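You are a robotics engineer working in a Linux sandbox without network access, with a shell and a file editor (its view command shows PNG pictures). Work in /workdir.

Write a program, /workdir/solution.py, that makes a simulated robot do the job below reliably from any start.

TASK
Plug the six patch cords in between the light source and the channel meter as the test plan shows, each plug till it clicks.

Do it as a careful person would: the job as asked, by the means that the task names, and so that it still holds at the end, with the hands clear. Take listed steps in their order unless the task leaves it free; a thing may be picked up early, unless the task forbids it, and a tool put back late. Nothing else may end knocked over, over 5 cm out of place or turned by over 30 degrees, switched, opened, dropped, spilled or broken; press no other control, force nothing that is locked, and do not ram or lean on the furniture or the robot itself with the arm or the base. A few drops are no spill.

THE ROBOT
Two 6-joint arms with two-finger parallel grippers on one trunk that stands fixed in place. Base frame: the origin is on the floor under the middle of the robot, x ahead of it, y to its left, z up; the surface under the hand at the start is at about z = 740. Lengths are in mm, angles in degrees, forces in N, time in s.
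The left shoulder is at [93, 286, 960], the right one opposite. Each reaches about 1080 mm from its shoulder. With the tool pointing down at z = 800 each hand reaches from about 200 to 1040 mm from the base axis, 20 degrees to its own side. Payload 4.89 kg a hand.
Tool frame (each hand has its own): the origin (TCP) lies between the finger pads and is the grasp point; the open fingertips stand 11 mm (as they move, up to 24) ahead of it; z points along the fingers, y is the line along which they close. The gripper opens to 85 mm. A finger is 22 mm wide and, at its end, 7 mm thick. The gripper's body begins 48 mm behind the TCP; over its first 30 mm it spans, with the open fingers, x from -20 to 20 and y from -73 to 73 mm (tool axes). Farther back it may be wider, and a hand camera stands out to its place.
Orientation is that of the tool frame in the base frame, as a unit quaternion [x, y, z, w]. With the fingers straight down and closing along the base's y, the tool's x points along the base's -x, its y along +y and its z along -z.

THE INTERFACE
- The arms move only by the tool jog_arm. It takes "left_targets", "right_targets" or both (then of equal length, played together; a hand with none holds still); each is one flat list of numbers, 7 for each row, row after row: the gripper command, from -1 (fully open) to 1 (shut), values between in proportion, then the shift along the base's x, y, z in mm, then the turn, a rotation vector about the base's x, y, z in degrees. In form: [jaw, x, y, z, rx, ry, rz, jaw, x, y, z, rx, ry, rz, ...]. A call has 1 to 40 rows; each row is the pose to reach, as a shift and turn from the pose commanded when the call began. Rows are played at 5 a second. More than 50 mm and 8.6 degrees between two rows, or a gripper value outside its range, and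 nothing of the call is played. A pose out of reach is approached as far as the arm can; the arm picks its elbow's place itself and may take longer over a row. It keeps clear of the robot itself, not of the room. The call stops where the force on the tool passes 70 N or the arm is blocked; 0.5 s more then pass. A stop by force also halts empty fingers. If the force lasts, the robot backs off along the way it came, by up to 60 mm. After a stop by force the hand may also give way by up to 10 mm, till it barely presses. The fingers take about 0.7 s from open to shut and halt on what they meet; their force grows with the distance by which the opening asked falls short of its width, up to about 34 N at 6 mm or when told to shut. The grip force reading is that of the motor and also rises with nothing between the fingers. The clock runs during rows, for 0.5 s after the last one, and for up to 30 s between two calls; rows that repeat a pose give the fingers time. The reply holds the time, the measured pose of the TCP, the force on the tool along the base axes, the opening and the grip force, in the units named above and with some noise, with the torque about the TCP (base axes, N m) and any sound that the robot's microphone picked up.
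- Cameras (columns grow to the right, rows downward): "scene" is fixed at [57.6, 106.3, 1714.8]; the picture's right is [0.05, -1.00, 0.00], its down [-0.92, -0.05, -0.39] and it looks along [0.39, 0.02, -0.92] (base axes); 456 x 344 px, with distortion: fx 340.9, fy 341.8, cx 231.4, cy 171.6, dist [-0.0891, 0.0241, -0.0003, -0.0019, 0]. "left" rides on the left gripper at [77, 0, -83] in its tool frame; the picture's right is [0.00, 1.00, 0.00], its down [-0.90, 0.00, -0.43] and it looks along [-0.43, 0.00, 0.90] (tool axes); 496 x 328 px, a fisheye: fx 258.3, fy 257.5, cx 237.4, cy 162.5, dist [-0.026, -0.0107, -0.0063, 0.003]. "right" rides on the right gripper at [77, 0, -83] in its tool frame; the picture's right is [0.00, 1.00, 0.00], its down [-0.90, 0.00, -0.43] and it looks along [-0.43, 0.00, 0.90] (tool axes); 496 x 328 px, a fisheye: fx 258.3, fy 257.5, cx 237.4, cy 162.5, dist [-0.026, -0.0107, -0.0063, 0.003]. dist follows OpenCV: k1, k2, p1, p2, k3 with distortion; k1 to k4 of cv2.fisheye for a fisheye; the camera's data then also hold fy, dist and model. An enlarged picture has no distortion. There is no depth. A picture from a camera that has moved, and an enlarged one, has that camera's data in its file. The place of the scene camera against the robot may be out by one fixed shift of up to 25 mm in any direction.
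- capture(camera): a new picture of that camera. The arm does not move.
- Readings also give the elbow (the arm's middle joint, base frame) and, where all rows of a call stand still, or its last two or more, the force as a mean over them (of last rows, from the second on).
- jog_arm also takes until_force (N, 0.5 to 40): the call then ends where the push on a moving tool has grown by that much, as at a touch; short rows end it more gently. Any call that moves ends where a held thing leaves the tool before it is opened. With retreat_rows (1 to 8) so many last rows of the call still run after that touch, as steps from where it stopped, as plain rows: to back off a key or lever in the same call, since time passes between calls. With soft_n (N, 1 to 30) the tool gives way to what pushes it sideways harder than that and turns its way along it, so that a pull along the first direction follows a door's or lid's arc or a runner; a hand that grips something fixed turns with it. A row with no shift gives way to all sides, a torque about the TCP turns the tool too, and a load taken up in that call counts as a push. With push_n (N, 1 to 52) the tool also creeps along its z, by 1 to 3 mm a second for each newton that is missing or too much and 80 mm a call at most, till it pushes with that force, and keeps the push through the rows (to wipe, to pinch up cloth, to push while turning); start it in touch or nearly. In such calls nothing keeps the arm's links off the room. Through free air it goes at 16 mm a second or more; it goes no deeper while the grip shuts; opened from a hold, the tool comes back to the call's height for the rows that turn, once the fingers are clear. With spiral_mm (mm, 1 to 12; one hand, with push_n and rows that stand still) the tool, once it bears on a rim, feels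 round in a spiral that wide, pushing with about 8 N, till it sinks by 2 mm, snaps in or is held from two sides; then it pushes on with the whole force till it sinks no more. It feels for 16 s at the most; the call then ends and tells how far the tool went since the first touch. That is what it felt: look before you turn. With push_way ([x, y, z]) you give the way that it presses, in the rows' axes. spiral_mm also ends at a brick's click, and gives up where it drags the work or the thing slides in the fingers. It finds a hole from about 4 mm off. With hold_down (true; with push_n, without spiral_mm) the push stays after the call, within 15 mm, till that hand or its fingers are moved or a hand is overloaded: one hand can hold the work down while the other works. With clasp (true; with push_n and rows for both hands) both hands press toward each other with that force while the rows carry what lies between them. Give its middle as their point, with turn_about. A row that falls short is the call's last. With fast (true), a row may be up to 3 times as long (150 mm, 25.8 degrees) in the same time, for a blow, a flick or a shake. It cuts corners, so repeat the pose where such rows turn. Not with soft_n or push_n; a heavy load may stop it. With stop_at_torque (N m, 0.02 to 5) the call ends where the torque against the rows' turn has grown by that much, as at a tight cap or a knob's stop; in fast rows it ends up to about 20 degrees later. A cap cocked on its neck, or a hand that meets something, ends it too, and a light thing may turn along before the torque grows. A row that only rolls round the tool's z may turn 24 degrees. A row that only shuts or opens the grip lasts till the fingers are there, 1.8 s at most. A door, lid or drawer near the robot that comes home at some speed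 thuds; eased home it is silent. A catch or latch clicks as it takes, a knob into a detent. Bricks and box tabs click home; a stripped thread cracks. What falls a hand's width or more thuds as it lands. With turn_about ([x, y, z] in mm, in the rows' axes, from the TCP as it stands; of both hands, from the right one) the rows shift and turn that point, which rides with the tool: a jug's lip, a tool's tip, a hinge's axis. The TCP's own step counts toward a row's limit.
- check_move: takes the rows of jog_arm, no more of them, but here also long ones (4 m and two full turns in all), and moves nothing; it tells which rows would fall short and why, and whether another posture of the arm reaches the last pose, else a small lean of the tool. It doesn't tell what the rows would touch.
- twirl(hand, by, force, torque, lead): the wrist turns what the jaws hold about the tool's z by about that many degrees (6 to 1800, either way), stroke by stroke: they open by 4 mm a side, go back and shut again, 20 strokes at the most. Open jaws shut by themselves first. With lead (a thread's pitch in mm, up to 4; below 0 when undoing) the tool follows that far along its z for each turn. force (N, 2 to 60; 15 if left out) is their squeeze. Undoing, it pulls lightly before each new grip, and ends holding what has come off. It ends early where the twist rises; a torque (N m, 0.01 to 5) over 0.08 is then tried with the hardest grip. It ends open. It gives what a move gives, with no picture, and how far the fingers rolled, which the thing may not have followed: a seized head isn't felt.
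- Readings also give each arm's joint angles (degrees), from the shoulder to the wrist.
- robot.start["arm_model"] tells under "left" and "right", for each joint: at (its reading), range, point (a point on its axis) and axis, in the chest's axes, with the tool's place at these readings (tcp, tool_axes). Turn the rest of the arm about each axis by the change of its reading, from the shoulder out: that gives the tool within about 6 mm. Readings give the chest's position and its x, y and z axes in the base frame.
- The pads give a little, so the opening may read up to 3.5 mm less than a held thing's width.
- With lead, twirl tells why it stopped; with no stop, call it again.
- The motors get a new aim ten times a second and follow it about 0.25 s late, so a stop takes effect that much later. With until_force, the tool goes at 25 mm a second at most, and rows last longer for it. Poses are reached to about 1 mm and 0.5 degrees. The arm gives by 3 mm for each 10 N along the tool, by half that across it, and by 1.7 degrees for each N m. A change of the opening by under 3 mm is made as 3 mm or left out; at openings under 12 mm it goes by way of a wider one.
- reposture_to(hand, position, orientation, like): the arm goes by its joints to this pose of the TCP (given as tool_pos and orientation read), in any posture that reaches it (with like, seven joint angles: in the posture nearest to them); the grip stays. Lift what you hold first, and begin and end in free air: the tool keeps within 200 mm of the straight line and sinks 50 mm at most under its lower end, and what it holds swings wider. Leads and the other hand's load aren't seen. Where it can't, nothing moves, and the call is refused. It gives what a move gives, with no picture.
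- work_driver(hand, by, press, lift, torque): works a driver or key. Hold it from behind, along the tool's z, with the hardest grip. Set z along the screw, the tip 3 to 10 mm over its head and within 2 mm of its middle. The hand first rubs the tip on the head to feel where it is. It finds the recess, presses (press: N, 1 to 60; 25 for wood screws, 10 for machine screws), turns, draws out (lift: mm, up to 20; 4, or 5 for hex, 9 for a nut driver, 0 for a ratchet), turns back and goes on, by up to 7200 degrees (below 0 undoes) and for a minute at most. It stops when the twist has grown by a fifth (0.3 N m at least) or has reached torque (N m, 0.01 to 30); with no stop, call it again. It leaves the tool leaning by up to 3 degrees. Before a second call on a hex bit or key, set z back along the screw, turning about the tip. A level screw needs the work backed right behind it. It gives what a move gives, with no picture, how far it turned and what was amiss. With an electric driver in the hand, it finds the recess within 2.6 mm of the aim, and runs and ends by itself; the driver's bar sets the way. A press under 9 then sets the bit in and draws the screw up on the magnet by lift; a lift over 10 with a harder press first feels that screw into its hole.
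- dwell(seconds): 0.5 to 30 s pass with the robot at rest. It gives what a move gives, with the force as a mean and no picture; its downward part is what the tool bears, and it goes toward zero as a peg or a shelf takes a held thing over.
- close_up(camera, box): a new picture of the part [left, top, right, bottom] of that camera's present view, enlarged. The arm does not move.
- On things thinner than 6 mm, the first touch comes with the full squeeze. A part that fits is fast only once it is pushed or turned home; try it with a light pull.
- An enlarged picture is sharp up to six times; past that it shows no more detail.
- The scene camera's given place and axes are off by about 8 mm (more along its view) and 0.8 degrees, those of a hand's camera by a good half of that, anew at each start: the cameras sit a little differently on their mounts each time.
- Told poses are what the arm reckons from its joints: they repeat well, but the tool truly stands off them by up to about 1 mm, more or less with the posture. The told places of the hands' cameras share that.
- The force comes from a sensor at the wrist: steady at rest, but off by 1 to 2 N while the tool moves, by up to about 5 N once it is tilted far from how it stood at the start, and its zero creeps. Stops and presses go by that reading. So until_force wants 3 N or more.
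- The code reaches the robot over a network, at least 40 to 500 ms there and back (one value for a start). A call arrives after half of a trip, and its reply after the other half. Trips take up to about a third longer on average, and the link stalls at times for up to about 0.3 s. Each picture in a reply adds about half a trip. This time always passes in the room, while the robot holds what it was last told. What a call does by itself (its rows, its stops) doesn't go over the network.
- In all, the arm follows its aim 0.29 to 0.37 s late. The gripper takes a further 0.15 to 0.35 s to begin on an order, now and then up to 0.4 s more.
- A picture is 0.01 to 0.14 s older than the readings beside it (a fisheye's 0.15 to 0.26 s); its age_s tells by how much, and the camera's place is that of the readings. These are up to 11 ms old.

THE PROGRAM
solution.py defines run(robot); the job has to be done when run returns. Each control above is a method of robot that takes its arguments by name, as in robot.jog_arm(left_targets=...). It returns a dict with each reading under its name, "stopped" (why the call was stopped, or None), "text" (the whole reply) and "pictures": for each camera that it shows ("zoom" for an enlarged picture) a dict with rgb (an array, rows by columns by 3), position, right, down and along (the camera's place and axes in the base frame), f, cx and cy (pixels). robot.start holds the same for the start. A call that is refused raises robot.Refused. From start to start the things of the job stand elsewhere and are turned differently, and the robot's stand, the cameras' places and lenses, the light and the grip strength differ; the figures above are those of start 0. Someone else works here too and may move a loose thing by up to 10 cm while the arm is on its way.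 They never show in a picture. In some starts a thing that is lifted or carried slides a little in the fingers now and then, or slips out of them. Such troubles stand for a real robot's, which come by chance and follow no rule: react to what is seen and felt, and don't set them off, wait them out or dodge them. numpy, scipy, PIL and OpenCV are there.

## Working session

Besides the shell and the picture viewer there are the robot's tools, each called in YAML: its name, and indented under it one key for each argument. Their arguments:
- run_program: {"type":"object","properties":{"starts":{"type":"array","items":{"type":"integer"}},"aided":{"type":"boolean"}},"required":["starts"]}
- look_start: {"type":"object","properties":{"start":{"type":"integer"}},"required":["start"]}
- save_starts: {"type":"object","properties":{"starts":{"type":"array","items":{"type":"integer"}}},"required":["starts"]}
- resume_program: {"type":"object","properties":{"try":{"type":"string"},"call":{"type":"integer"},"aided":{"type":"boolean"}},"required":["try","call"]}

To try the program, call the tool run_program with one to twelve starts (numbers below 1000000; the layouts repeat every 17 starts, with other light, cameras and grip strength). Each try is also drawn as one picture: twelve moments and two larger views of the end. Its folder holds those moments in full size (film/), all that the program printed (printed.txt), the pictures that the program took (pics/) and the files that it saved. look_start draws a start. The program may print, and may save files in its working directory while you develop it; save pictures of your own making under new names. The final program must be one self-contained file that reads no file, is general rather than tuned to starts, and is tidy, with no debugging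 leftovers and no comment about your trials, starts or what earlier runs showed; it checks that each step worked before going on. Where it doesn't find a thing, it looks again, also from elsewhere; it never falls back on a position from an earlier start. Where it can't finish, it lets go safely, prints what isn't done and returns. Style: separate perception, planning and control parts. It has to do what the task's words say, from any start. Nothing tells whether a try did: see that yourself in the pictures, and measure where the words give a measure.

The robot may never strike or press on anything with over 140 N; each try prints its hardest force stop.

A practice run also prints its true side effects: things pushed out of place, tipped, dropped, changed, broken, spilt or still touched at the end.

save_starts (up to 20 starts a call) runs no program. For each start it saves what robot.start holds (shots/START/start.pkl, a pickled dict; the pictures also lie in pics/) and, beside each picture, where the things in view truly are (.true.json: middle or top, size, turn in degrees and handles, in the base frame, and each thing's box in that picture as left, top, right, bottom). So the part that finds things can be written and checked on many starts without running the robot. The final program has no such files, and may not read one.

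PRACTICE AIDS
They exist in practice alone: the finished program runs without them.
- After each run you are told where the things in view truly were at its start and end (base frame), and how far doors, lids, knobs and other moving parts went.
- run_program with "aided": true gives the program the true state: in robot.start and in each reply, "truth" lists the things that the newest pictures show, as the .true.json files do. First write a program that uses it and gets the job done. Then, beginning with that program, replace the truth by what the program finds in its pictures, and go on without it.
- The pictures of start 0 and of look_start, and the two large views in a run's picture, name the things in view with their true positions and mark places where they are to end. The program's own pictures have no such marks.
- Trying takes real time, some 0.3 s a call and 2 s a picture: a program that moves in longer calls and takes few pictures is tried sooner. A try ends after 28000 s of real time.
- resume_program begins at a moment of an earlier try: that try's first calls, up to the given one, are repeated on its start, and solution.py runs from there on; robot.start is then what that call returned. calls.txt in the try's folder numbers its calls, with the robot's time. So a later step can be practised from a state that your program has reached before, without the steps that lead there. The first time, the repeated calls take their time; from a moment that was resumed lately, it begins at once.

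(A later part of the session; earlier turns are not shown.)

run_program:
  starts: [86,87,89,90,93,94,95,82,84,147,108,132]

```text
start 86: the program ran to its end; ended at 1056 s after 447 calls; force stops 0; side effects: none; picture: runs/031_start86/film.png
truly, at the start (base frame, mm): orange patch cord middle [326.0, 319.0, 742.0]; orange plug middle [463.0, 301.0, 745.0], turned -108.0 degrees; orange plug middle [448.0, 255.0, 745.0], turned -108.0 degrees; blue patch cord middle [347.0, 215.0, 742.0]; blue plug middle [483.0, 193.0, 745.0], turned -108.0 degrees; blue plug middle [467.0, 148.0, 745.0], turned -113.0 degrees; teal patch cord middle [369.0, 134.0, 742.0]; teal plug middle [500.0, 90.0, 745.0], turned -120.0 degrees; teal plug middle [477.0, 47.0, 745.0], turned -120.0 degrees; green patch cord middle [344.0, -90.0, 742.0]; green plug middle [461.0, -16.0, 745.0], turned -69.0 degrees; green plug middle [477.0, -61.0, 745.0], turned -70.0 degrees; purple patch cord middle [339.0, -133.0, 743.0]; purple plug middle [476.0, -110.0, 745.0], turned -89.0 degrees; purple plug middle [473.0, -157.0, 745.0], turned -92.0 degrees; yellow patch cord middle [343.0, -223.0, 742.0]
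truly, at the end (base frame, mm): orange patch cord middle [439.0, 17.0, 769.0]; orange plug middle [535.0, -142.0, 785.0], turned -97.0 degrees; orange plug middle [530.0, 164.0, 785.0], turned -90.0 degrees; blue patch cord middle [427.0, -49.0, 763.0]; blue plug middle [531.0, -177.0, 785.0], turned -97.0 degrees; blue plug middle [528.0, 57.0, 785.0], turned -91.0 degrees; teal patch cord middle [440.0, 67.0, 761.0]; teal plug middle [531.0, 236.0, 785.0], turned -90.0 degrees; teal plug middle [540.0, -106.0, 785.0], turned -97.0 degrees; green patch cord middle [417.0, -11.0, 757.0]; green plug middle [529.0, 92.0, 785.0], turned -90.0 degrees; green plug middle [544.0, -70.0, 785.0], turned -97.0 degrees; purple patch cord middle [433.0, -38.0, 759.0]; purple plug middle [529.0, 128.0, 785.0], turned -90.0 degrees; purple plug middle [527.0, -213.0, 785.0], turned -97.0 degrees; yellow patch cord middle [423.0, 67.0, 769.0]
All six cords are plugged in as the test plan shows.

start 87: the program ran to its end; ended at 973 s after 460 calls; force stops 0; side effects: none; picture: runs/031_start87/film.png
truly, at the start (base frame, mm): orange patch cord middle [325.0, 288.0, 742.0]; orange plug middle [458.0, 252.0, 745.0], turned -115.0 degrees; orange plug middle [437.0, 208.0, 745.0], turned -115.0 degrees; blue patch cord middle [314.0, 55.0, 742.0]; blue plug middle [427.0, 136.0, 745.0], turned -64.0 degrees; blue plug middle [445.0, 92.0, 745.0], turned -71.0 degrees; teal patch cord middle [291.0, 2.0, 743.0]; teal plug middle [420.0, 32.0, 745.0], turned -77.0 degrees; teal plug middle [432.0, -11.0, 745.0], turned -88.0 degrees; green patch cord middle [285.0, -102.0, 742.0]; green plug middle [421.0, -62.0, 745.0], turned -82.0 degrees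; green plug middle [418.0, -109.0, 745.0], turned -89.0 degrees; purple patch cord middle [267.0, -150.0, 742.0]; purple plug middle [401.0, -152.0, 745.0], turned -89.0 degrees; purple plug middle [398.0, -196.0, 745.0], turned -100.0 degrees; yellow patch cord middle [364.0, -270.0, 742.0]
truly, at the end (base frame, mm): orange patch cord middle [425.0, -43.0, 766.0]; orange plug middle [534.0, -198.0, 785.0], turned -90.0 degrees; orange plug middle [511.0, 115.0, 785.0], turned -91.0 degrees; blue patch cord middle [429.0, -109.0, 760.0]; blue plug middle [534.0, -234.0, 785.0], turned -91.0 degrees; blue plug middle [509.0, 7.0, 785.0], turned -90.0 degrees; teal patch cord middle [434.0, 10.0, 757.0]; teal plug middle [512.0, 187.0, 785.0], turned -90.0 degrees; teal plug middle [534.0, -162.0, 785.0], turned -91.0 degrees; green patch cord middle [399.0, -58.0, 755.0]; green plug middle [510.0, 43.0, 785.0], turned -90.0 degrees; green plug middle [534.0, -126.0, 785.0], turned -90.0 degrees; purple patch cord middle [433.0, -92.0, 761.0]; purple plug middle [510.0, 79.0, 785.0], turned -90.0 degrees; purple plug middle [534.0, -270.0, 785.0], turned -90.0 degrees; yellow patch cord middle [421.0, -2.0, 766.0]
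All six cords are plugged in as the test plan shows.

start 89: the program ran to its end; ended at 949 s after 454 calls; force stops 0; side effects: none; picture: runs/031_start89/film.png
truly, at the start (base frame, mm): orange patch cord middle [324.0, 267.0, 742.0]; orange plug middle [461.0, 275.0, 745.0], turned -97.0 degrees; orange plug middle [456.0, 228.0, 745.0], turned -97.0 degrees; blue patch cord middle [343.0, 92.0, 743.0]; blue plug middle [451.0, 178.0, 745.0], turned -60.0 degrees; blue plug middle [473.0, 137.0, 745.0], turned -64.0 degrees; teal patch cord middle [344.0, 25.0, 743.0]; teal plug middle [476.0, 61.0, 745.0], turned -84.0 degrees; teal plug middle [481.0, 14.0, 745.0], turned -87.0 degrees; green patch cord middle [331.0, -17.0, 743.0]; green plug middle [466.0, -25.0, 745.0], turned -97.0 degrees; green plug middle [460.0, -72.0, 745.0], turned -104.0 degrees; purple patch cord middle [325.0, -132.0, 742.0]; purple plug middle [462.0, -122.0, 745.0], turned -96.0 degrees; purple plug middle [458.0, -170.0, 745.0], turned -96.0 degrees; yellow patch cord middle [265.0, -258.0, 742.0]
truly, at the end (base frame, mm): orange patch cord middle [423.0, 3.0, 769.0]; orange plug middle [513.0, -156.0, 785.0], turned -92.0 degrees; orange plug middle [511.0, 156.0, 785.0], turned -89.0 degrees; blue patch cord middle [425.0, -64.0, 765.0]; blue plug middle [512.0, -192.0, 785.0], turned -92.0 degrees; blue plug middle [511.0, 48.0, 785.0], turned -90.0 degrees; teal patch cord middle [418.0, 47.0, 761.0]; teal plug middle [510.0, 227.0, 785.0], turned -89.0 degrees; teal plug middle [514.0, -120.0, 785.0], turned -92.0 degrees; green patch cord middle [388.0, -6.0, 754.0]; green plug middle [511.0, 83.0, 785.0], turned -89.0 degrees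; green plug middle [514.0, -84.0, 785.0], turned -91.0 degrees; purple patch cord middle [422.0, -59.0, 760.0]; purple plug middle [511.0, 119.0, 785.0], turned -89.0 degrees; purple plug middle [511.0, -228.0, 785.0], turned -92.0 degrees; yellow patch cord middle [399.0, 60.0, 768.0]
All six cords are plugged in as the test plan shows.

start 90: the program ran to its end; ended at 1102 s after 459 calls; force stops 0; side effects: none; picture: runs/031_start90/film.png
truly, at the start (base frame, mm): orange patch cord middle [361.0, 307.0, 742.0]; orange plug middle [498.0, 322.0, 745.0], turned -94.0 degrees; orange plug middle [495.0, 274.0, 745.0], turned -94.0 degrees; blue patch cord middle [380.0, 217.0, 742.0]; blue plug middle [517.0, 231.0, 745.0], turned -94.0 degrees; blue plug middle [514.0, 183.0, 745.0], turned -94.0 degrees; teal patch cord middle [368.0, 115.0, 742.0]; teal plug middle [506.0, 121.0, 745.0], turned -98.0 degrees; teal plug middle [499.0, 73.0, 745.0], turned -98.0 degrees; green patch cord middle [371.0, -13.0, 742.0]; green plug middle [506.0, 17.0, 745.0], turned -88.0 degrees; green plug middle [508.0, -31.0, 745.0], turned -88.0 degrees; purple patch cord middle [383.0, -96.0, 742.0]; purple plug middle [517.0, -67.0, 745.0], turned -88.0 degrees; purple plug middle [519.0, -115.0, 745.0], turned -88.0 degrees; yellow patch cord middle [361.0, -173.0, 742.0]
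truly, at the end (base frame, mm): orange patch cord middle [483.0, 71.0, 766.0]; orange plug middle [589.0, -90.0, 785.0], turned -95.0 degrees; orange plug middle [586.0, 214.0, 785.0], turned -89.0 degrees; blue patch cord middle [488.0, 26.0, 761.0]; blue plug middle [585.0, -126.0, 785.0], turned -96.0 degrees; blue plug middle [588.0, 106.0, 785.0], turned -89.0 degrees; teal patch cord middle [502.0, 111.0, 762.0]; teal plug middle [585.0, 286.0, 785.0], turned -89.0 degrees; teal plug middle [592.0, -54.0, 785.0], turned -95.0 degrees; green patch cord middle [465.0, 59.0, 755.0]; green plug middle [587.0, 142.0, 785.0], turned -89.0 degrees; green plug middle [595.0, -18.0, 785.0], turned -96.0 degrees; purple patch cord middle [485.0, 11.0, 769.0]; purple plug middle [587.0, 178.0, 785.0], turned -88.0 degrees; purple plug middle [582.0, -162.0, 785.0], turned -96.0 degrees; yellow patch cord middle [482.0, 121.0, 768.0]
All six cords are plugged in as the test plan shows.

start 93: the program ran to its end; ended at 1013 s after 473 calls; force stops 0; side effects: none; picture: runs/031_start93/film.png
truly, at the start (base frame, mm): orange patch cord middle [372.0, 307.0, 742.0]; orange plug middle [510.0, 300.0, 745.0], turned -103.0 degrees; orange plug middle [499.0, 253.0, 745.0], turned -103.0 degrees; blue patch cord middle [379.0, 101.0, 743.0]; blue plug middle [502.0, 162.0, 745.0], turned -73.0 degrees; blue plug middle [516.0, 117.0, 745.0], turned -73.0 degrees; teal patch cord middle [397.0, 59.0, 742.0]; teal plug middle [536.0, 69.0, 745.0], turned -96.0 degrees; teal plug middle [528.0, 22.0, 745.0], turned -96.0 degrees; green patch cord middle [372.0, -36.0, 742.0]; green plug middle [510.0, -28.0, 745.0], turned -97.0 degrees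; green plug middle [504.0, -75.0, 745.0], turned -97.0 degrees; purple patch cord middle [340.0, -153.0, 742.0]; purple plug middle [475.0, -125.0, 745.0], turned -88.0 degrees; purple plug middle [477.0, -173.0, 745.0], turned -88.0 degrees; yellow patch cord middle [402.0, -310.0, 742.0]
truly, at the end (base frame, mm): orange patch cord middle [471.0, 5.0, 766.0]; orange plug middle [584.0, -148.0, 785.0], turned -91.0 degrees; orange plug middle [563.0, 155.0, 785.0], turned -90.0 degrees; blue patch cord middle [455.0, -66.0, 759.0]; blue plug middle [563.0, 47.0, 785.0], turned -90.0 degrees; blue plug middle [584.0, -184.0, 785.0], turned -91.0 degrees; teal patch cord middle [480.0, 55.0, 762.0]; teal plug middle [564.0, 226.0, 785.0], turned -90.0 degrees; teal plug middle [584.0, -112.0, 785.0], turned -90.0 degrees; green patch cord middle [454.0, -29.0, 756.0]; green plug middle [563.0, 82.0, 785.0], turned -89.0 degrees; green plug middle [584.0, -76.0, 785.0], turned -90.0 degrees; purple patch cord middle [477.0, -54.0, 762.0]; purple plug middle [564.0, 119.0, 785.0], turned -90.0 degrees; purple plug middle [584.0, -220.0, 785.0], turned -91.0 degrees; yellow patch cord middle [471.0, 65.0, 764.0]
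All six cords are plugged in as the test plan shows.

start 94: the program ran to its end; ended at 1201 s after 547 calls; force stops 0; side effects: none; picture: runs/031_start94/film.png
truly, at the start (base frame, mm): orange patch cord middle [463.0, 320.0, 742.0]; orange plug middle [599.0, 343.0, 745.0], turned -90.0 degrees; orange plug middle [599.0, 295.0, 745.0], turned -90.0 degrees; blue patch cord middle [353.0, 189.0, 742.0]; blue plug middle [483.0, 236.0, 745.0], turned -80.0 degrees; blue plug middle [491.0, 189.0, 745.0], turned -80.0 degrees; teal patch cord middle [356.0, 57.0, 742.0]; teal plug middle [493.0, 74.0, 745.0], turned -93.0 degrees; teal plug middle [491.0, 26.0, 745.0], turned -93.0 degrees; green patch cord middle [323.0, -12.0, 742.0]; green plug middle [461.0, -11.0, 745.0], turned -99.0 degrees; green plug middle [453.0, -58.0, 745.0], turned -99.0 degrees; purple patch cord middle [297.0, -172.0, 743.0]; purple plug middle [420.0, -114.0, 745.0], turned -70.0 degrees; purple plug middle [430.0, -154.0, 745.0], turned -93.0 degrees; yellow patch cord middle [326.0, -212.0, 742.0]
truly, at the end (base frame, mm): orange patch cord middle [423.0, 21.0, 764.0]; orange plug middle [520.0, -148.0, 785.0], turned -96.0 degrees; orange plug middle [530.0, 158.0, 785.0], turned -89.0 degrees; blue patch cord middle [422.0, -22.0, 764.0]; blue plug middle [517.0, -183.0, 785.0], turned -96.0 degrees; blue plug middle [533.0, 50.0, 785.0], turned -89.0 degrees; teal patch cord middle [437.0, 54.0, 759.0]; teal plug middle [529.0, 230.0, 785.0], turned -88.0 degrees; teal plug middle [524.0, -111.0, 785.0], turned -97.0 degrees; green patch cord middle [405.0, 14.0, 754.0]; green plug middle [532.0, 87.0, 785.0], turned -89.0 degrees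; green plug middle [528.0, -76.0, 785.0], turned -97.0 degrees; purple patch cord middle [431.0, -53.0, 764.0]; purple plug middle [531.0, 122.0, 785.0], turned -88.0 degrees; purple plug middle [513.0, -219.0, 785.0], turned -96.0 degrees; yellow patch cord middle [427.0, 75.0, 760.0]
All six cords are plugged in as the test plan shows.

start 95: the program ran to its end; ended at 1197 s after 571 calls; force stops 0; side effects: none; picture: runs/031_start95/film.png
truly, at the start (base frame, mm): orange patch cord middle [476.0, 302.0, 742.0]; orange plug middle [607.0, 344.0, 745.0], turned -82.0 degrees; orange plug middle [614.0, 297.0, 745.0], turned -82.0 degrees; blue patch cord middle [369.0, 231.0, 742.0]; blue plug middle [507.0, 233.0, 745.0], turned -99.0 degrees; blue plug middle [499.0, 186.0, 745.0], turned -99.0 degrees; teal patch cord middle [384.0, 31.0, 742.0]; teal plug middle [502.0, 102.0, 745.0], turned -70.0 degrees; teal plug middle [519.0, 57.0, 745.0], turned -68.0 degrees; green patch cord middle [276.0, -20.0, 742.0]; green plug middle [414.0, -21.0, 746.0], turned -97.0 degrees; green plug middle [405.0, -67.0, 745.0], turned -101.0 degrees; purple patch cord middle [293.0, -136.0, 743.0]; purple plug middle [432.0, -113.0, 745.0], turned -86.0 degrees; purple plug middle [424.0, -159.0, 745.0], turned -98.0 degrees; yellow patch cord middle [306.0, -193.0, 742.0]
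truly, at the end (base frame, mm): orange patch cord middle [435.0, 20.0, 766.0]; orange plug middle [523.0, -144.0, 785.0], turned -99.0 degrees; orange plug middle [551.0, 158.0, 785.0], turned -90.0 degrees; blue patch cord middle [434.0, -23.0, 765.0]; blue plug middle [517.0, -179.0, 785.0], turned -100.0 degrees; blue plug middle [551.0, 50.0, 785.0], turned -91.0 degrees; teal patch cord middle [453.0, 59.0, 762.0]; teal plug middle [551.0, 230.0, 785.0], turned -89.0 degrees; teal plug middle [529.0, -108.0, 785.0], turned -101.0 degrees; green patch cord middle [431.0, 25.0, 756.0]; green plug middle [535.0, -73.0, 785.0], turned -100.0 degrees; green plug middle [549.0, 85.0, 785.0], turned -88.0 degrees; purple patch cord middle [434.0, -37.0, 760.0]; purple plug middle [551.0, 122.0, 785.0], turned -89.0 degrees; purple plug middle [511.0, -215.0, 785.0], turned -101.0 degrees; yellow patch cord middle [434.0, 57.0, 778.0]
All six cords are plugged in as the test plan shows.

start 82: the program ran to its end; ended at 1066 s after 460 calls; force stops 0; side effects: none; picture: runs/031_start82/film.png
truly, at the start (base frame, mm): orange patch cord middle [362.0, 250.0, 744.0]; orange plug middle [472.0, 334.0, 745.0], turned -69.0 degrees; orange plug middle [487.0, 292.0, 745.0], turned -81.0 degrees; blue patch cord middle [374.0, 245.0, 742.0]; blue plug middle [510.0, 235.0, 745.0], turned -102.0 degrees; blue plug middle [500.0, 189.0, 745.0], turned -103.0 degrees; teal patch cord middle [271.0, 157.0, 742.0]; teal plug middle [404.0, 192.0, 745.0], turned -85.0 degrees; teal plug middle [408.0, 144.0, 745.0], turned -85.0 degrees; green patch cord middle [313.0, 28.0, 742.0]; green plug middle [449.0, 52.0, 745.0], turned -90.0 degrees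; green plug middle [449.0, 4.0, 745.0], turned -90.0 degrees; purple patch cord middle [343.0, -76.0, 742.0]; purple plug middle [478.0, -50.0, 745.0], turned -89.0 degrees; purple plug middle [479.0, -98.0, 745.0], turned -89.0 degrees; yellow patch cord middle [258.0, -106.0, 743.0]
truly, at the end (base frame, mm): orange patch cord middle [440.0, 69.0, 771.0]; orange plug middle [514.0, -93.0, 785.0], turned -92.0 degrees; orange plug middle [549.0, 212.0, 785.0], turned -91.0 degrees; blue patch cord middle [428.0, -1.0, 762.0]; blue plug middle [513.0, -129.0, 785.0], turned -92.0 degrees; blue plug middle [547.0, 104.0, 785.0], turned -91.0 degrees; teal patch cord middle [438.0, 120.0, 762.0]; teal plug middle [550.0, 284.0, 785.0], turned -91.0 degrees; teal plug middle [515.0, -57.0, 785.0], turned -92.0 degrees; green patch cord middle [407.0, 67.0, 754.0]; green plug middle [547.0, 140.0, 785.0], turned -90.0 degrees; green plug middle [516.0, -22.0, 785.0], turned -92.0 degrees; purple patch cord middle [436.0, 13.0, 764.0]; purple plug middle [548.0, 176.0, 785.0], turned -91.0 degrees; purple plug middle [512.0, -165.0, 785.0], turned -92.0 degrees; yellow patch cord middle [424.0, 108.0, 766.0]
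All six cords are plugged in as the test plan shows.

start 84: the program ran to its end; ended at 1017 s after 462 calls; force stops 0; side effects: none; picture: runs/031_start84/film.png
truly, at the start (base frame, mm): orange patch cord middle [336.0, 316.0, 742.0]; orange plug middle [472.0, 336.0, 745.0], turned -92.0 degrees; orange plug middle [471.0, 288.0, 745.0], turned -92.0 degrees; blue patch cord middle [342.0, 235.0, 742.0]; blue plug middle [479.0, 222.0, 745.0], turned -106.0 degrees; blue plug middle [466.0, 175.0, 745.0], turned -106.0 degrees; teal patch cord middle [313.0, 86.0, 742.0]; teal plug middle [449.0, 112.0, 745.0], turned -89.0 degrees; teal plug middle [450.0, 64.0, 745.0], turned -89.0 degrees; green patch cord middle [314.0, 21.0, 742.0]; green plug middle [452.0, 20.0, 745.0], turned -100.0 degrees; green plug middle [443.0, -27.0, 745.0], turned -100.0 degrees; purple patch cord middle [301.0, -92.0, 742.0]; purple plug middle [437.0, -69.0, 745.0], turned -90.0 degrees; purple plug middle [437.0, -117.0, 745.0], turned -90.0 degrees; yellow patch cord middle [333.0, -173.0, 742.0]
truly, at the end (base frame, mm): orange patch cord middle [428.0, 65.0, 772.0]; orange plug middle [519.0, -93.0, 785.0], turned -88.0 degrees; orange plug middle [532.0, 216.0, 785.0], turned -91.0 degrees; blue patch cord middle [436.0, 26.0, 765.0]; blue plug middle [520.0, -129.0, 785.0], turned -88.0 degrees; blue plug middle [531.0, 108.0, 785.0], turned -90.0 degrees; teal patch cord middle [435.0, 112.0, 768.0]; teal plug middle [533.0, 288.0, 785.0], turned -91.0 degrees; teal plug middle [518.0, -57.0, 785.0], turned -88.0 degrees; green patch cord middle [399.0, 64.0, 756.0]; green plug middle [531.0, 144.0, 785.0], turned -90.0 degrees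; green plug middle [516.0, -21.0, 785.0], turned -88.0 degrees; purple patch cord middle [433.0, 7.0, 763.0]; purple plug middle [532.0, 180.0, 785.0], turned -90.0 degrees; purple plug middle [522.0, -165.0, 785.0], turned -88.0 degrees; yellow patch cord middle [420.0, 132.0, 764.0]
All six cords are plugged in as the test plan shows.

start 147: the program ran to its end; ended at 1952 s after 811 calls; force stops 0; side effects: none; picture: runs/031_start147/film.png
truly, at the start (base frame, mm): orange patch cord middle [436.0, 207.0, 742.0]; orange plug middle [569.0, 171.0, 745.0], turned -115.0 degrees; orange plug middle [548.0, 127.0, 745.0], turned -115.0 degrees; blue patch cord middle [449.0, -31.0, 745.0]; blue plug middle [547.0, 65.0, 745.0], turned -58.0 degrees; blue plug middle [576.0, 26.0, 745.0], turned -55.0 degrees; teal patch cord middle [412.0, -37.0, 744.0]; teal plug middle [547.0, -22.0, 745.0], turned -101.0 degrees; teal plug middle [546.0, -73.0, 745.0], turned -84.0 degrees; green patch cord middle [456.0, -96.0, 743.0]; green plug middle [592.0, -115.0, 745.0], turned -106.0 degrees; green plug middle [579.0, -161.0, 745.0], turned -107.0 degrees; purple patch cord middle [406.0, -204.0, 742.0]; purple plug middle [543.0, -218.0, 745.0], turned -106.0 degrees; purple plug middle [530.0, -264.0, 745.0], turned -106.0 degrees; yellow patch cord middle [424.0, -337.0, 742.0]
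truly, at the end (base frame, mm): orange patch cord middle [562.0, -70.0, 778.0]; orange plug middle [642.0, -247.0, 785.0], turned -88.0 degrees; orange plug middle [619.0, 64.0, 785.0], turned -87.0 degrees; blue patch cord middle [568.0, -118.0, 781.0]; blue plug middle [645.0, -283.0, 785.0], turned -88.0 degrees; blue plug middle [621.0, -43.0, 785.0], turned -89.0 degrees; teal patch cord middle [560.0, -51.0, 796.0]; teal plug middle [617.0, 136.0, 785.0], turned -86.0 degrees; teal plug middle [639.0, -212.0, 785.0], turned -86.0 degrees; green patch cord middle [562.0, -71.0, 778.0]; green plug middle [621.0, -7.0, 785.0], turned -89.0 degrees; green plug middle [636.0, -176.0, 785.0], turned -87.0 degrees; purple patch cord middle [551.0, -157.0, 767.0]; purple plug middle [620.0, 28.0, 785.0], turned -88.0 degrees; purple plug middle [648.0, -319.0, 785.0], turned -86.0 degrees; yellow patch cord middle [539.0, -17.0, 774.0]
All six cords are plugged in as the test plan shows.

start 108: the program ran to its end; ended at 980 s after 454 calls; force stops 0; side effects: none; picture: runs/031_start108/film.png
truly, at the start (base frame, mm): orange patch cord middle [400.0, 157.0, 742.0]; orange plug middle [506.0, 245.0, 745.0], turned -61.0 degrees; orange plug middle [530.0, 203.0, 745.0], turned -61.0 degrees; blue patch cord middle [366.0, 73.0, 742.0]; blue plug middle [501.0, 105.0, 745.0], turned -87.0 degrees; blue plug middle [503.0, 57.0, 745.0], turned -87.0 degrees; teal patch cord middle [396.0, -11.0, 742.0]; teal plug middle [531.0, 15.0, 745.0], turned -89.0 degrees; teal plug middle [532.0, -33.0, 745.0], turned -89.0 degrees; green patch cord middle [349.0, -77.0, 742.0]; green plug middle [486.0, -65.0, 745.0], turned -95.0 degrees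; green plug middle [482.0, -112.0, 745.0], turned -95.0 degrees; purple patch cord middle [368.0, -171.0, 742.0]; purple plug middle [506.0, -162.0, 745.0], turned -96.0 degrees; purple plug middle [501.0, -210.0, 745.0], turned -96.0 degrees; yellow patch cord middle [346.0, -232.0, 742.0]
truly, at the end (base frame, mm): orange patch cord middle [489.0, -42.0, 769.0]; orange plug middle [588.0, -195.0, 785.0], turned -93.0 degrees; orange plug middle [584.0, 108.0, 785.0], turned -89.0 degrees; blue patch cord middle [482.0, -116.0, 755.0]; blue plug middle [587.0, -230.0, 785.0], turned -93.0 degrees; blue plug middle [584.0, 0.0, 785.0], turned -90.0 degrees; teal patch cord middle [522.0, -15.0, 773.0]; teal plug middle [584.0, 179.0, 785.0], turned -88.0 degrees; teal plug middle [590.0, -158.0, 785.0], turned -93.0 degrees; green patch cord middle [476.0, -75.0, 759.0]; green plug middle [584.0, 36.0, 785.0], turned -89.0 degrees; green plug middle [591.0, -122.0, 785.0], turned -92.0 degrees; purple patch cord middle [495.0, -102.0, 761.0]; purple plug middle [584.0, 72.0, 785.0], turned -90.0 degrees; purple plug middle [585.0, -267.0, 785.0], turned -93.0 degrees; yellow patch cord middle [485.0, 24.0, 761.0]
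All six cords are plugged in as the test plan shows.

start 132: the program ran to its end; ended at 959 s after 446 calls; force stops 0; side effects: none; picture: runs/031_start132/film.png
truly, at the start (base frame, mm): orange patch cord middle [401.0, 277.0, 743.0]; orange plug middle [506.0, 366.0, 746.0], turned -60.0 degrees; orange plug middle [530.0, 324.0, 746.0], turned -60.0 degrees; blue patch cord middle [408.0, 319.0, 742.0]; blue plug middle [536.0, 267.0, 745.0], turned -122.0 degrees; blue plug middle [511.0, 227.0, 745.0], turned -121.0 degrees; teal patch cord middle [407.0, 101.0, 742.0]; teal plug middle [530.0, 165.0, 745.0], turned -72.0 degrees; teal plug middle [543.0, 119.0, 745.0], turned -77.0 degrees; green patch cord middle [395.0, 48.0, 742.0]; green plug middle [531.0, 71.0, 745.0], turned -87.0 degrees; green plug middle [532.0, 24.0, 745.0], turned -91.0 degrees; purple patch cord middle [329.0, -87.0, 743.0]; purple plug middle [433.0, 4.0, 745.0], turned -59.0 degrees; purple plug middle [457.0, -37.0, 745.0], turned -59.0 degrees; yellow patch cord middle [335.0, -163.0, 742.0]
truly, at the end (base frame, mm): orange patch cord middle [498.0, 102.0, 761.0]; orange plug middle [594.0, -45.0, 785.0], turned -93.0 degrees; orange plug middle [584.0, 257.0, 785.0], turned -88.0 degrees; blue patch cord middle [492.0, 65.0, 761.0]; blue plug middle [593.0, -81.0, 785.0], turned -93.0 degrees; blue plug middle [584.0, 150.0, 785.0], turned -91.0 degrees; teal patch cord middle [496.0, 147.0, 762.0]; teal plug middle [584.0, 329.0, 785.0], turned -89.0 degrees; teal plug middle [595.0, -9.0, 785.0], turned -92.0 degrees; green patch cord middle [472.0, 82.0, 756.0]; green plug middle [584.0, 186.0, 785.0], turned -89.0 degrees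; green plug middle [596.0, 27.0, 785.0], turned -92.0 degrees; purple patch cord middle [493.0, 48.0, 762.0]; purple plug middle [584.0, 222.0, 785.0], turned -90.0 degrees; purple plug middle [592.0, -117.0, 785.0], turned -92.0 degrees; yellow patch cord middle [486.0, 174.0, 764.0]
All six cords are plugged in as the test plan shows.
```

```bash
cd /workdir && md5sum solution.py dev/solution_final_031.py && ls runs/031_start86 && ls runs/031_start86/pics | tail -24 && tail -22 runs/031_start86/calls.txt | cut -c1-150 && cat runs/031_start86/printed.txt && sed -n '/^def look_at_seats/,/^# ---/p' solution.py
```

```text
ff88b633ef317e4e5344bd7d4d7d892f  solution.py
ff88b633ef317e4e5344bd7d4d7d892f  dev/solution_final_031.py
calls.txt
film
film.png
pics
printed.txt
solution.py
486_zoom.json
486_zoom.png
487_zoom.json
487_zoom.png
488_zoom.json
488_zoom.png
489_zoom.json
489_zoom.png
490_zoom.json
490_zoom.png
493_zoom.json
493_zoom.png
494_zoom.json
494_zoom.png
495_zoom.json
495_zoom.png
496_zoom.json
496_zoom.png
497_zoom.json
497_zoom.png
498_zoom.json
498_zoom.png
499_zoom.json
499_zoom.png
426 1017.8 s jog_arm
427 1019.8 s jog_arm
428 1029.2 s jog_arm
429 1033.7 s jog_arm
430 1036.9 s jog_arm
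431 1037.2 s close_up
432 1037.8 s close_up
433 1038.5 s close_up
434 1039.0 s close_up
435 1039.6 s close_up
436 1040.3 s close_up
437 1040.9 s close_up
438 1044.4 s jog_arm
439 1047.8 s jog_arm
440 1048.1 s close_up
441 1048.6 s close_up
442 1049.2 s close_up
443 1049.8 s close_up
444 1050.4 s close_up
445 1051.1 s close_up
446 1051.7 s close_up
447 1055.4 s jog_arm
All six cords are plugged in as the test plan shows.
def look_at_seats(arm, scene, index, seated_gap):
    """How far the right plug stands out of each socket of a panel, or None. What is amiss gets a second look."""
    gaps = dict.fromkeys(socket for socket in sorted(scene.plan) if socket[0] == index)
    for dip in (58, 72, 45):
        doubtful = [socket for socket, gap in gaps.items() if gap is None or gap >= seated_gap]
        if dip != 58 and not scene.plugged.intersection(doubtful):
            break
        look_at_panel(arm, scene, index, dip)
        for socket in doubtful:
            seat = scene.seat(socket)
            gap = measure_gap(arm.look(seat(grid([-52, 4], [-12, 12], [-5, 5]))), scene.plan[socket], seat)
            gaps[socket] = min((value for value in (gap, gaps[socket]) if value is not None), default=None)
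    return gaps


# ----------------------------------------------------------------------------------------------
```

```bash
cd /workdir && cat > dev/endcheck.py <<'E'
import sys, glob, cv2, numpy as np
starts = [86, 87, 89, 90, 93, 94, 95, 82, 84, 147, 108, 132]
rows, wide = [], []
for s in starts:
    pics = sorted(glob.glob(f'runs/031_start{s}/pics/*_zoom.png'), key=lambda p: int(p.split('/')[-1].split('_')[0]))[-14:]
    ims = [cv2.imread(p) for p in pics]
    row = np.hstack([cv2.resize(im, (124, 124), interpolation=cv2.INTER_AREA) for k, im in enumerate(ims) if k % 7])
    cv2.putText(row, str(s), (2, 14), 0, 0.5, (255, 255, 255), 2)
    rows.append(row)
    w = np.hstack([cv2.resize(ims[k], (380, 150), interpolation=cv2.INTER_AREA) for k in (0, 7)])
    cv2.putText(w, str(s), (2, 14), 0, 0.5, (0, 0, 255), 2)
    wide.append(w)
cv2.imwrite('v/end_seats.png', np.vstack(rows))
cv2.imwrite('v/end_panels.png', np.vstack([np.hstack(wide[k:k + 2]) for k in range(0, 12, 2)]))
E
python3 dev/endcheck.py; cat runs/031_start*/printed.txt | sort | uniq -c
```

```text
     12 All six cords are plugged in as the test plan shows.
```

View /workdir/v/end_panels.png

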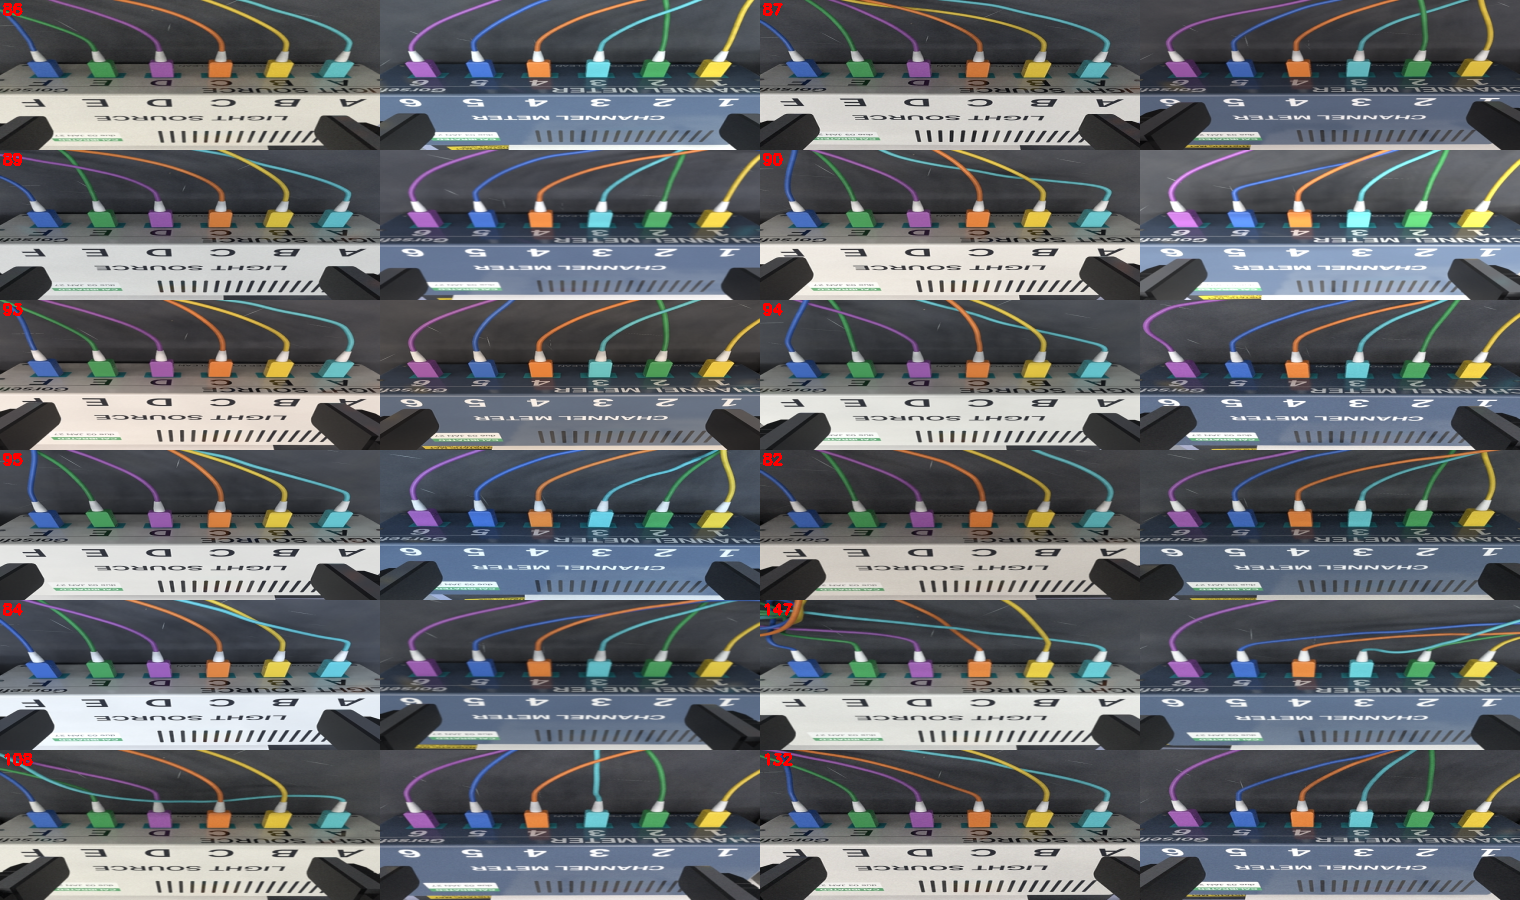

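View /workdir/v/end_seats.png

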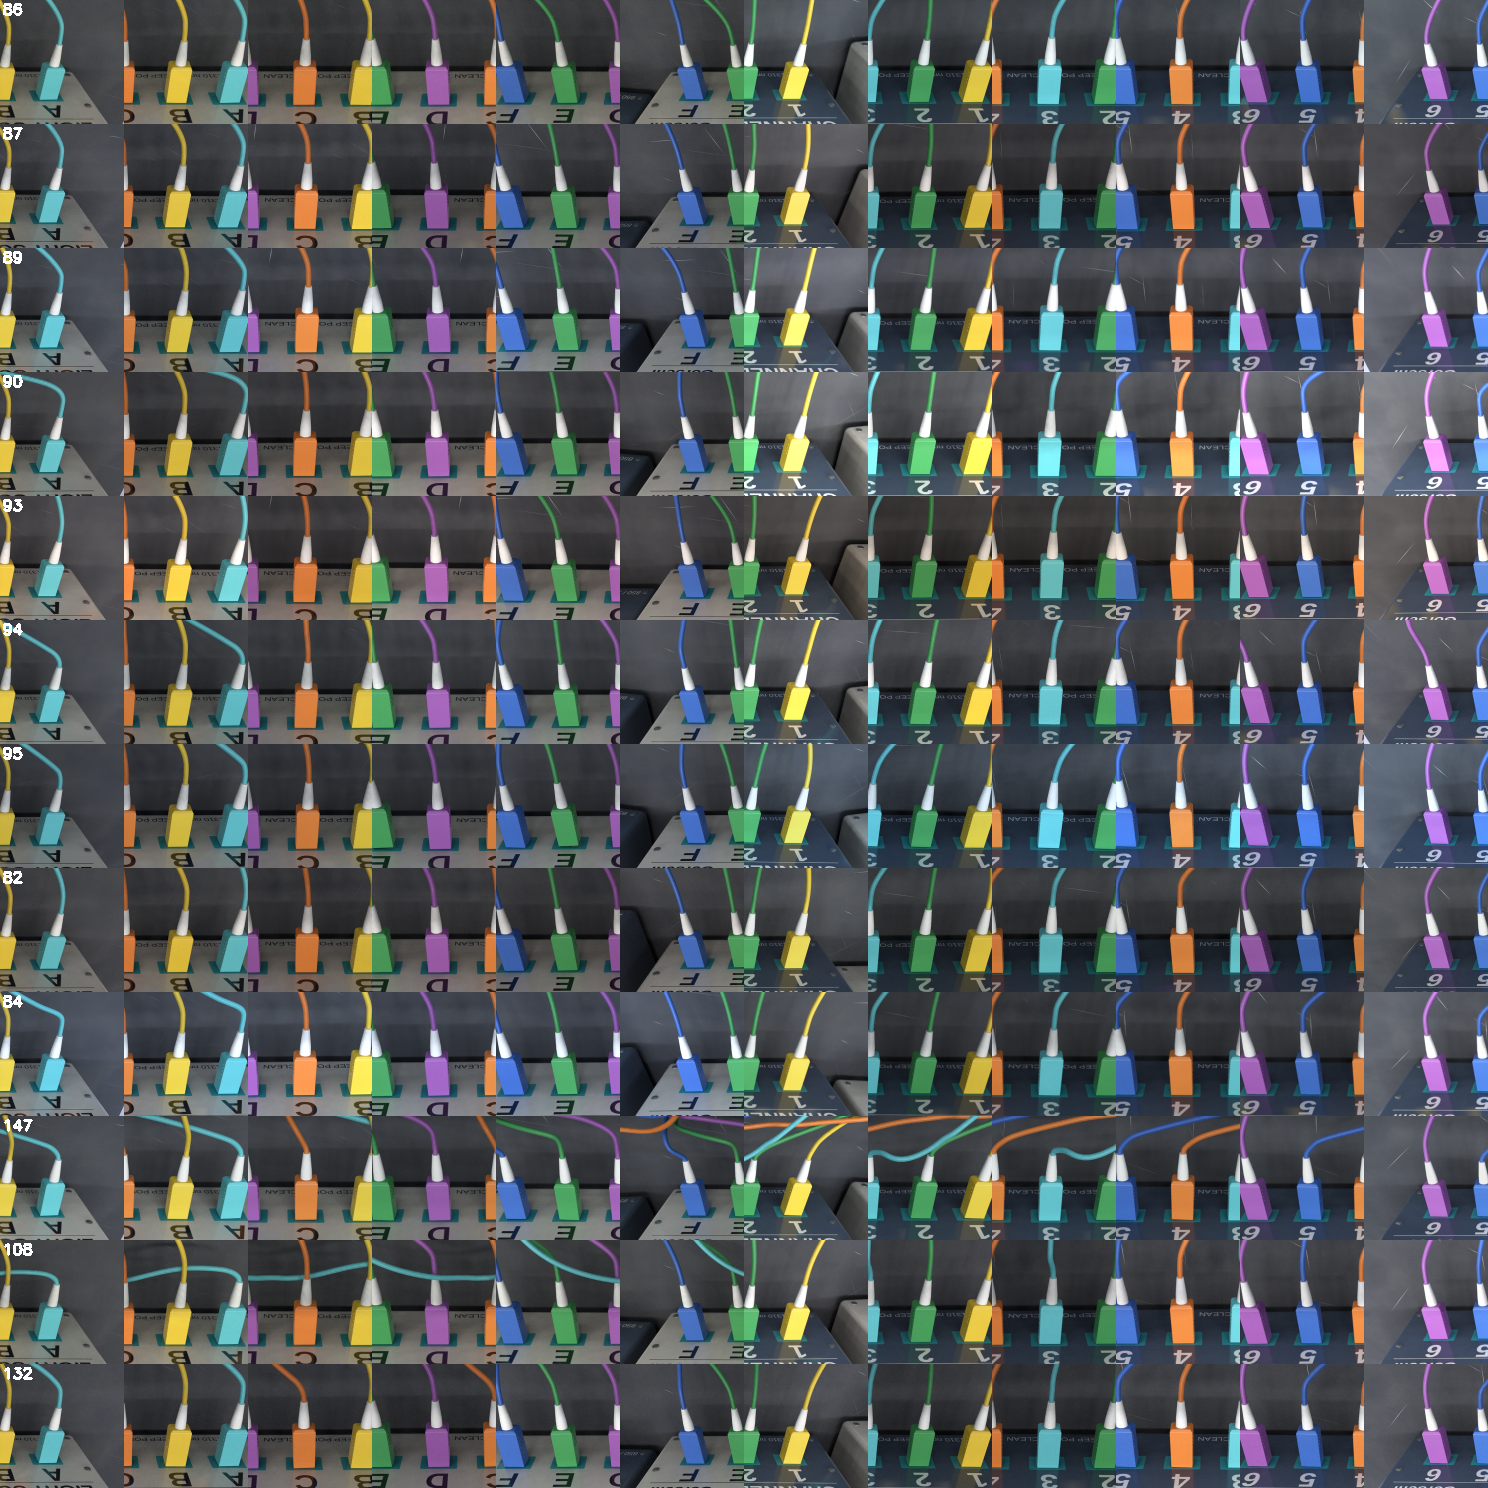

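```bash
cd /workdir && cat > dev/story.py <<'E'
import sys, glob, cv2, numpy as np
s = sys.argv[1]; cols = int(sys.argv[2]); size = int(sys.argv[3])
pics = sorted(glob.glob(f'runs/031_start{s}/pics/*_zoom.png'), key=lambda p: int(p.split('/')[-1].split('_')[0]))[:-14]
tiles = []
for p in pics:
    n = int(p.split('/')[-1].split('_')[0])
    if n < 38: continue
    im = cv2.resize(cv2.imread(p), (size, size), interpolation=cv2.INTER_AREA)
    cv2.putText(im, str(n), (2, 11), 0, 0.38, (255, 255, 255), 1)
    tiles.append(im)
while len(tiles) % cols: tiles.append(np.zeros_like(tiles[0]))
cv2.imwrite(f'v/story{s}.png', np.vstack([np.hstack(tiles[k:k + cols]) for k in range(0, len(tiles), cols)]))
print(s, len(tiles))
E
python3 dev/story.py 147 16 100; python3 dev/story.py 94 14 108; python3 dev/story.py 95 14 108; grep -v "jog_arm$\|close_up$\|check_move$" runs/031_start*/calls.txt | head
```

```text
147 192
94 126
95 140
```

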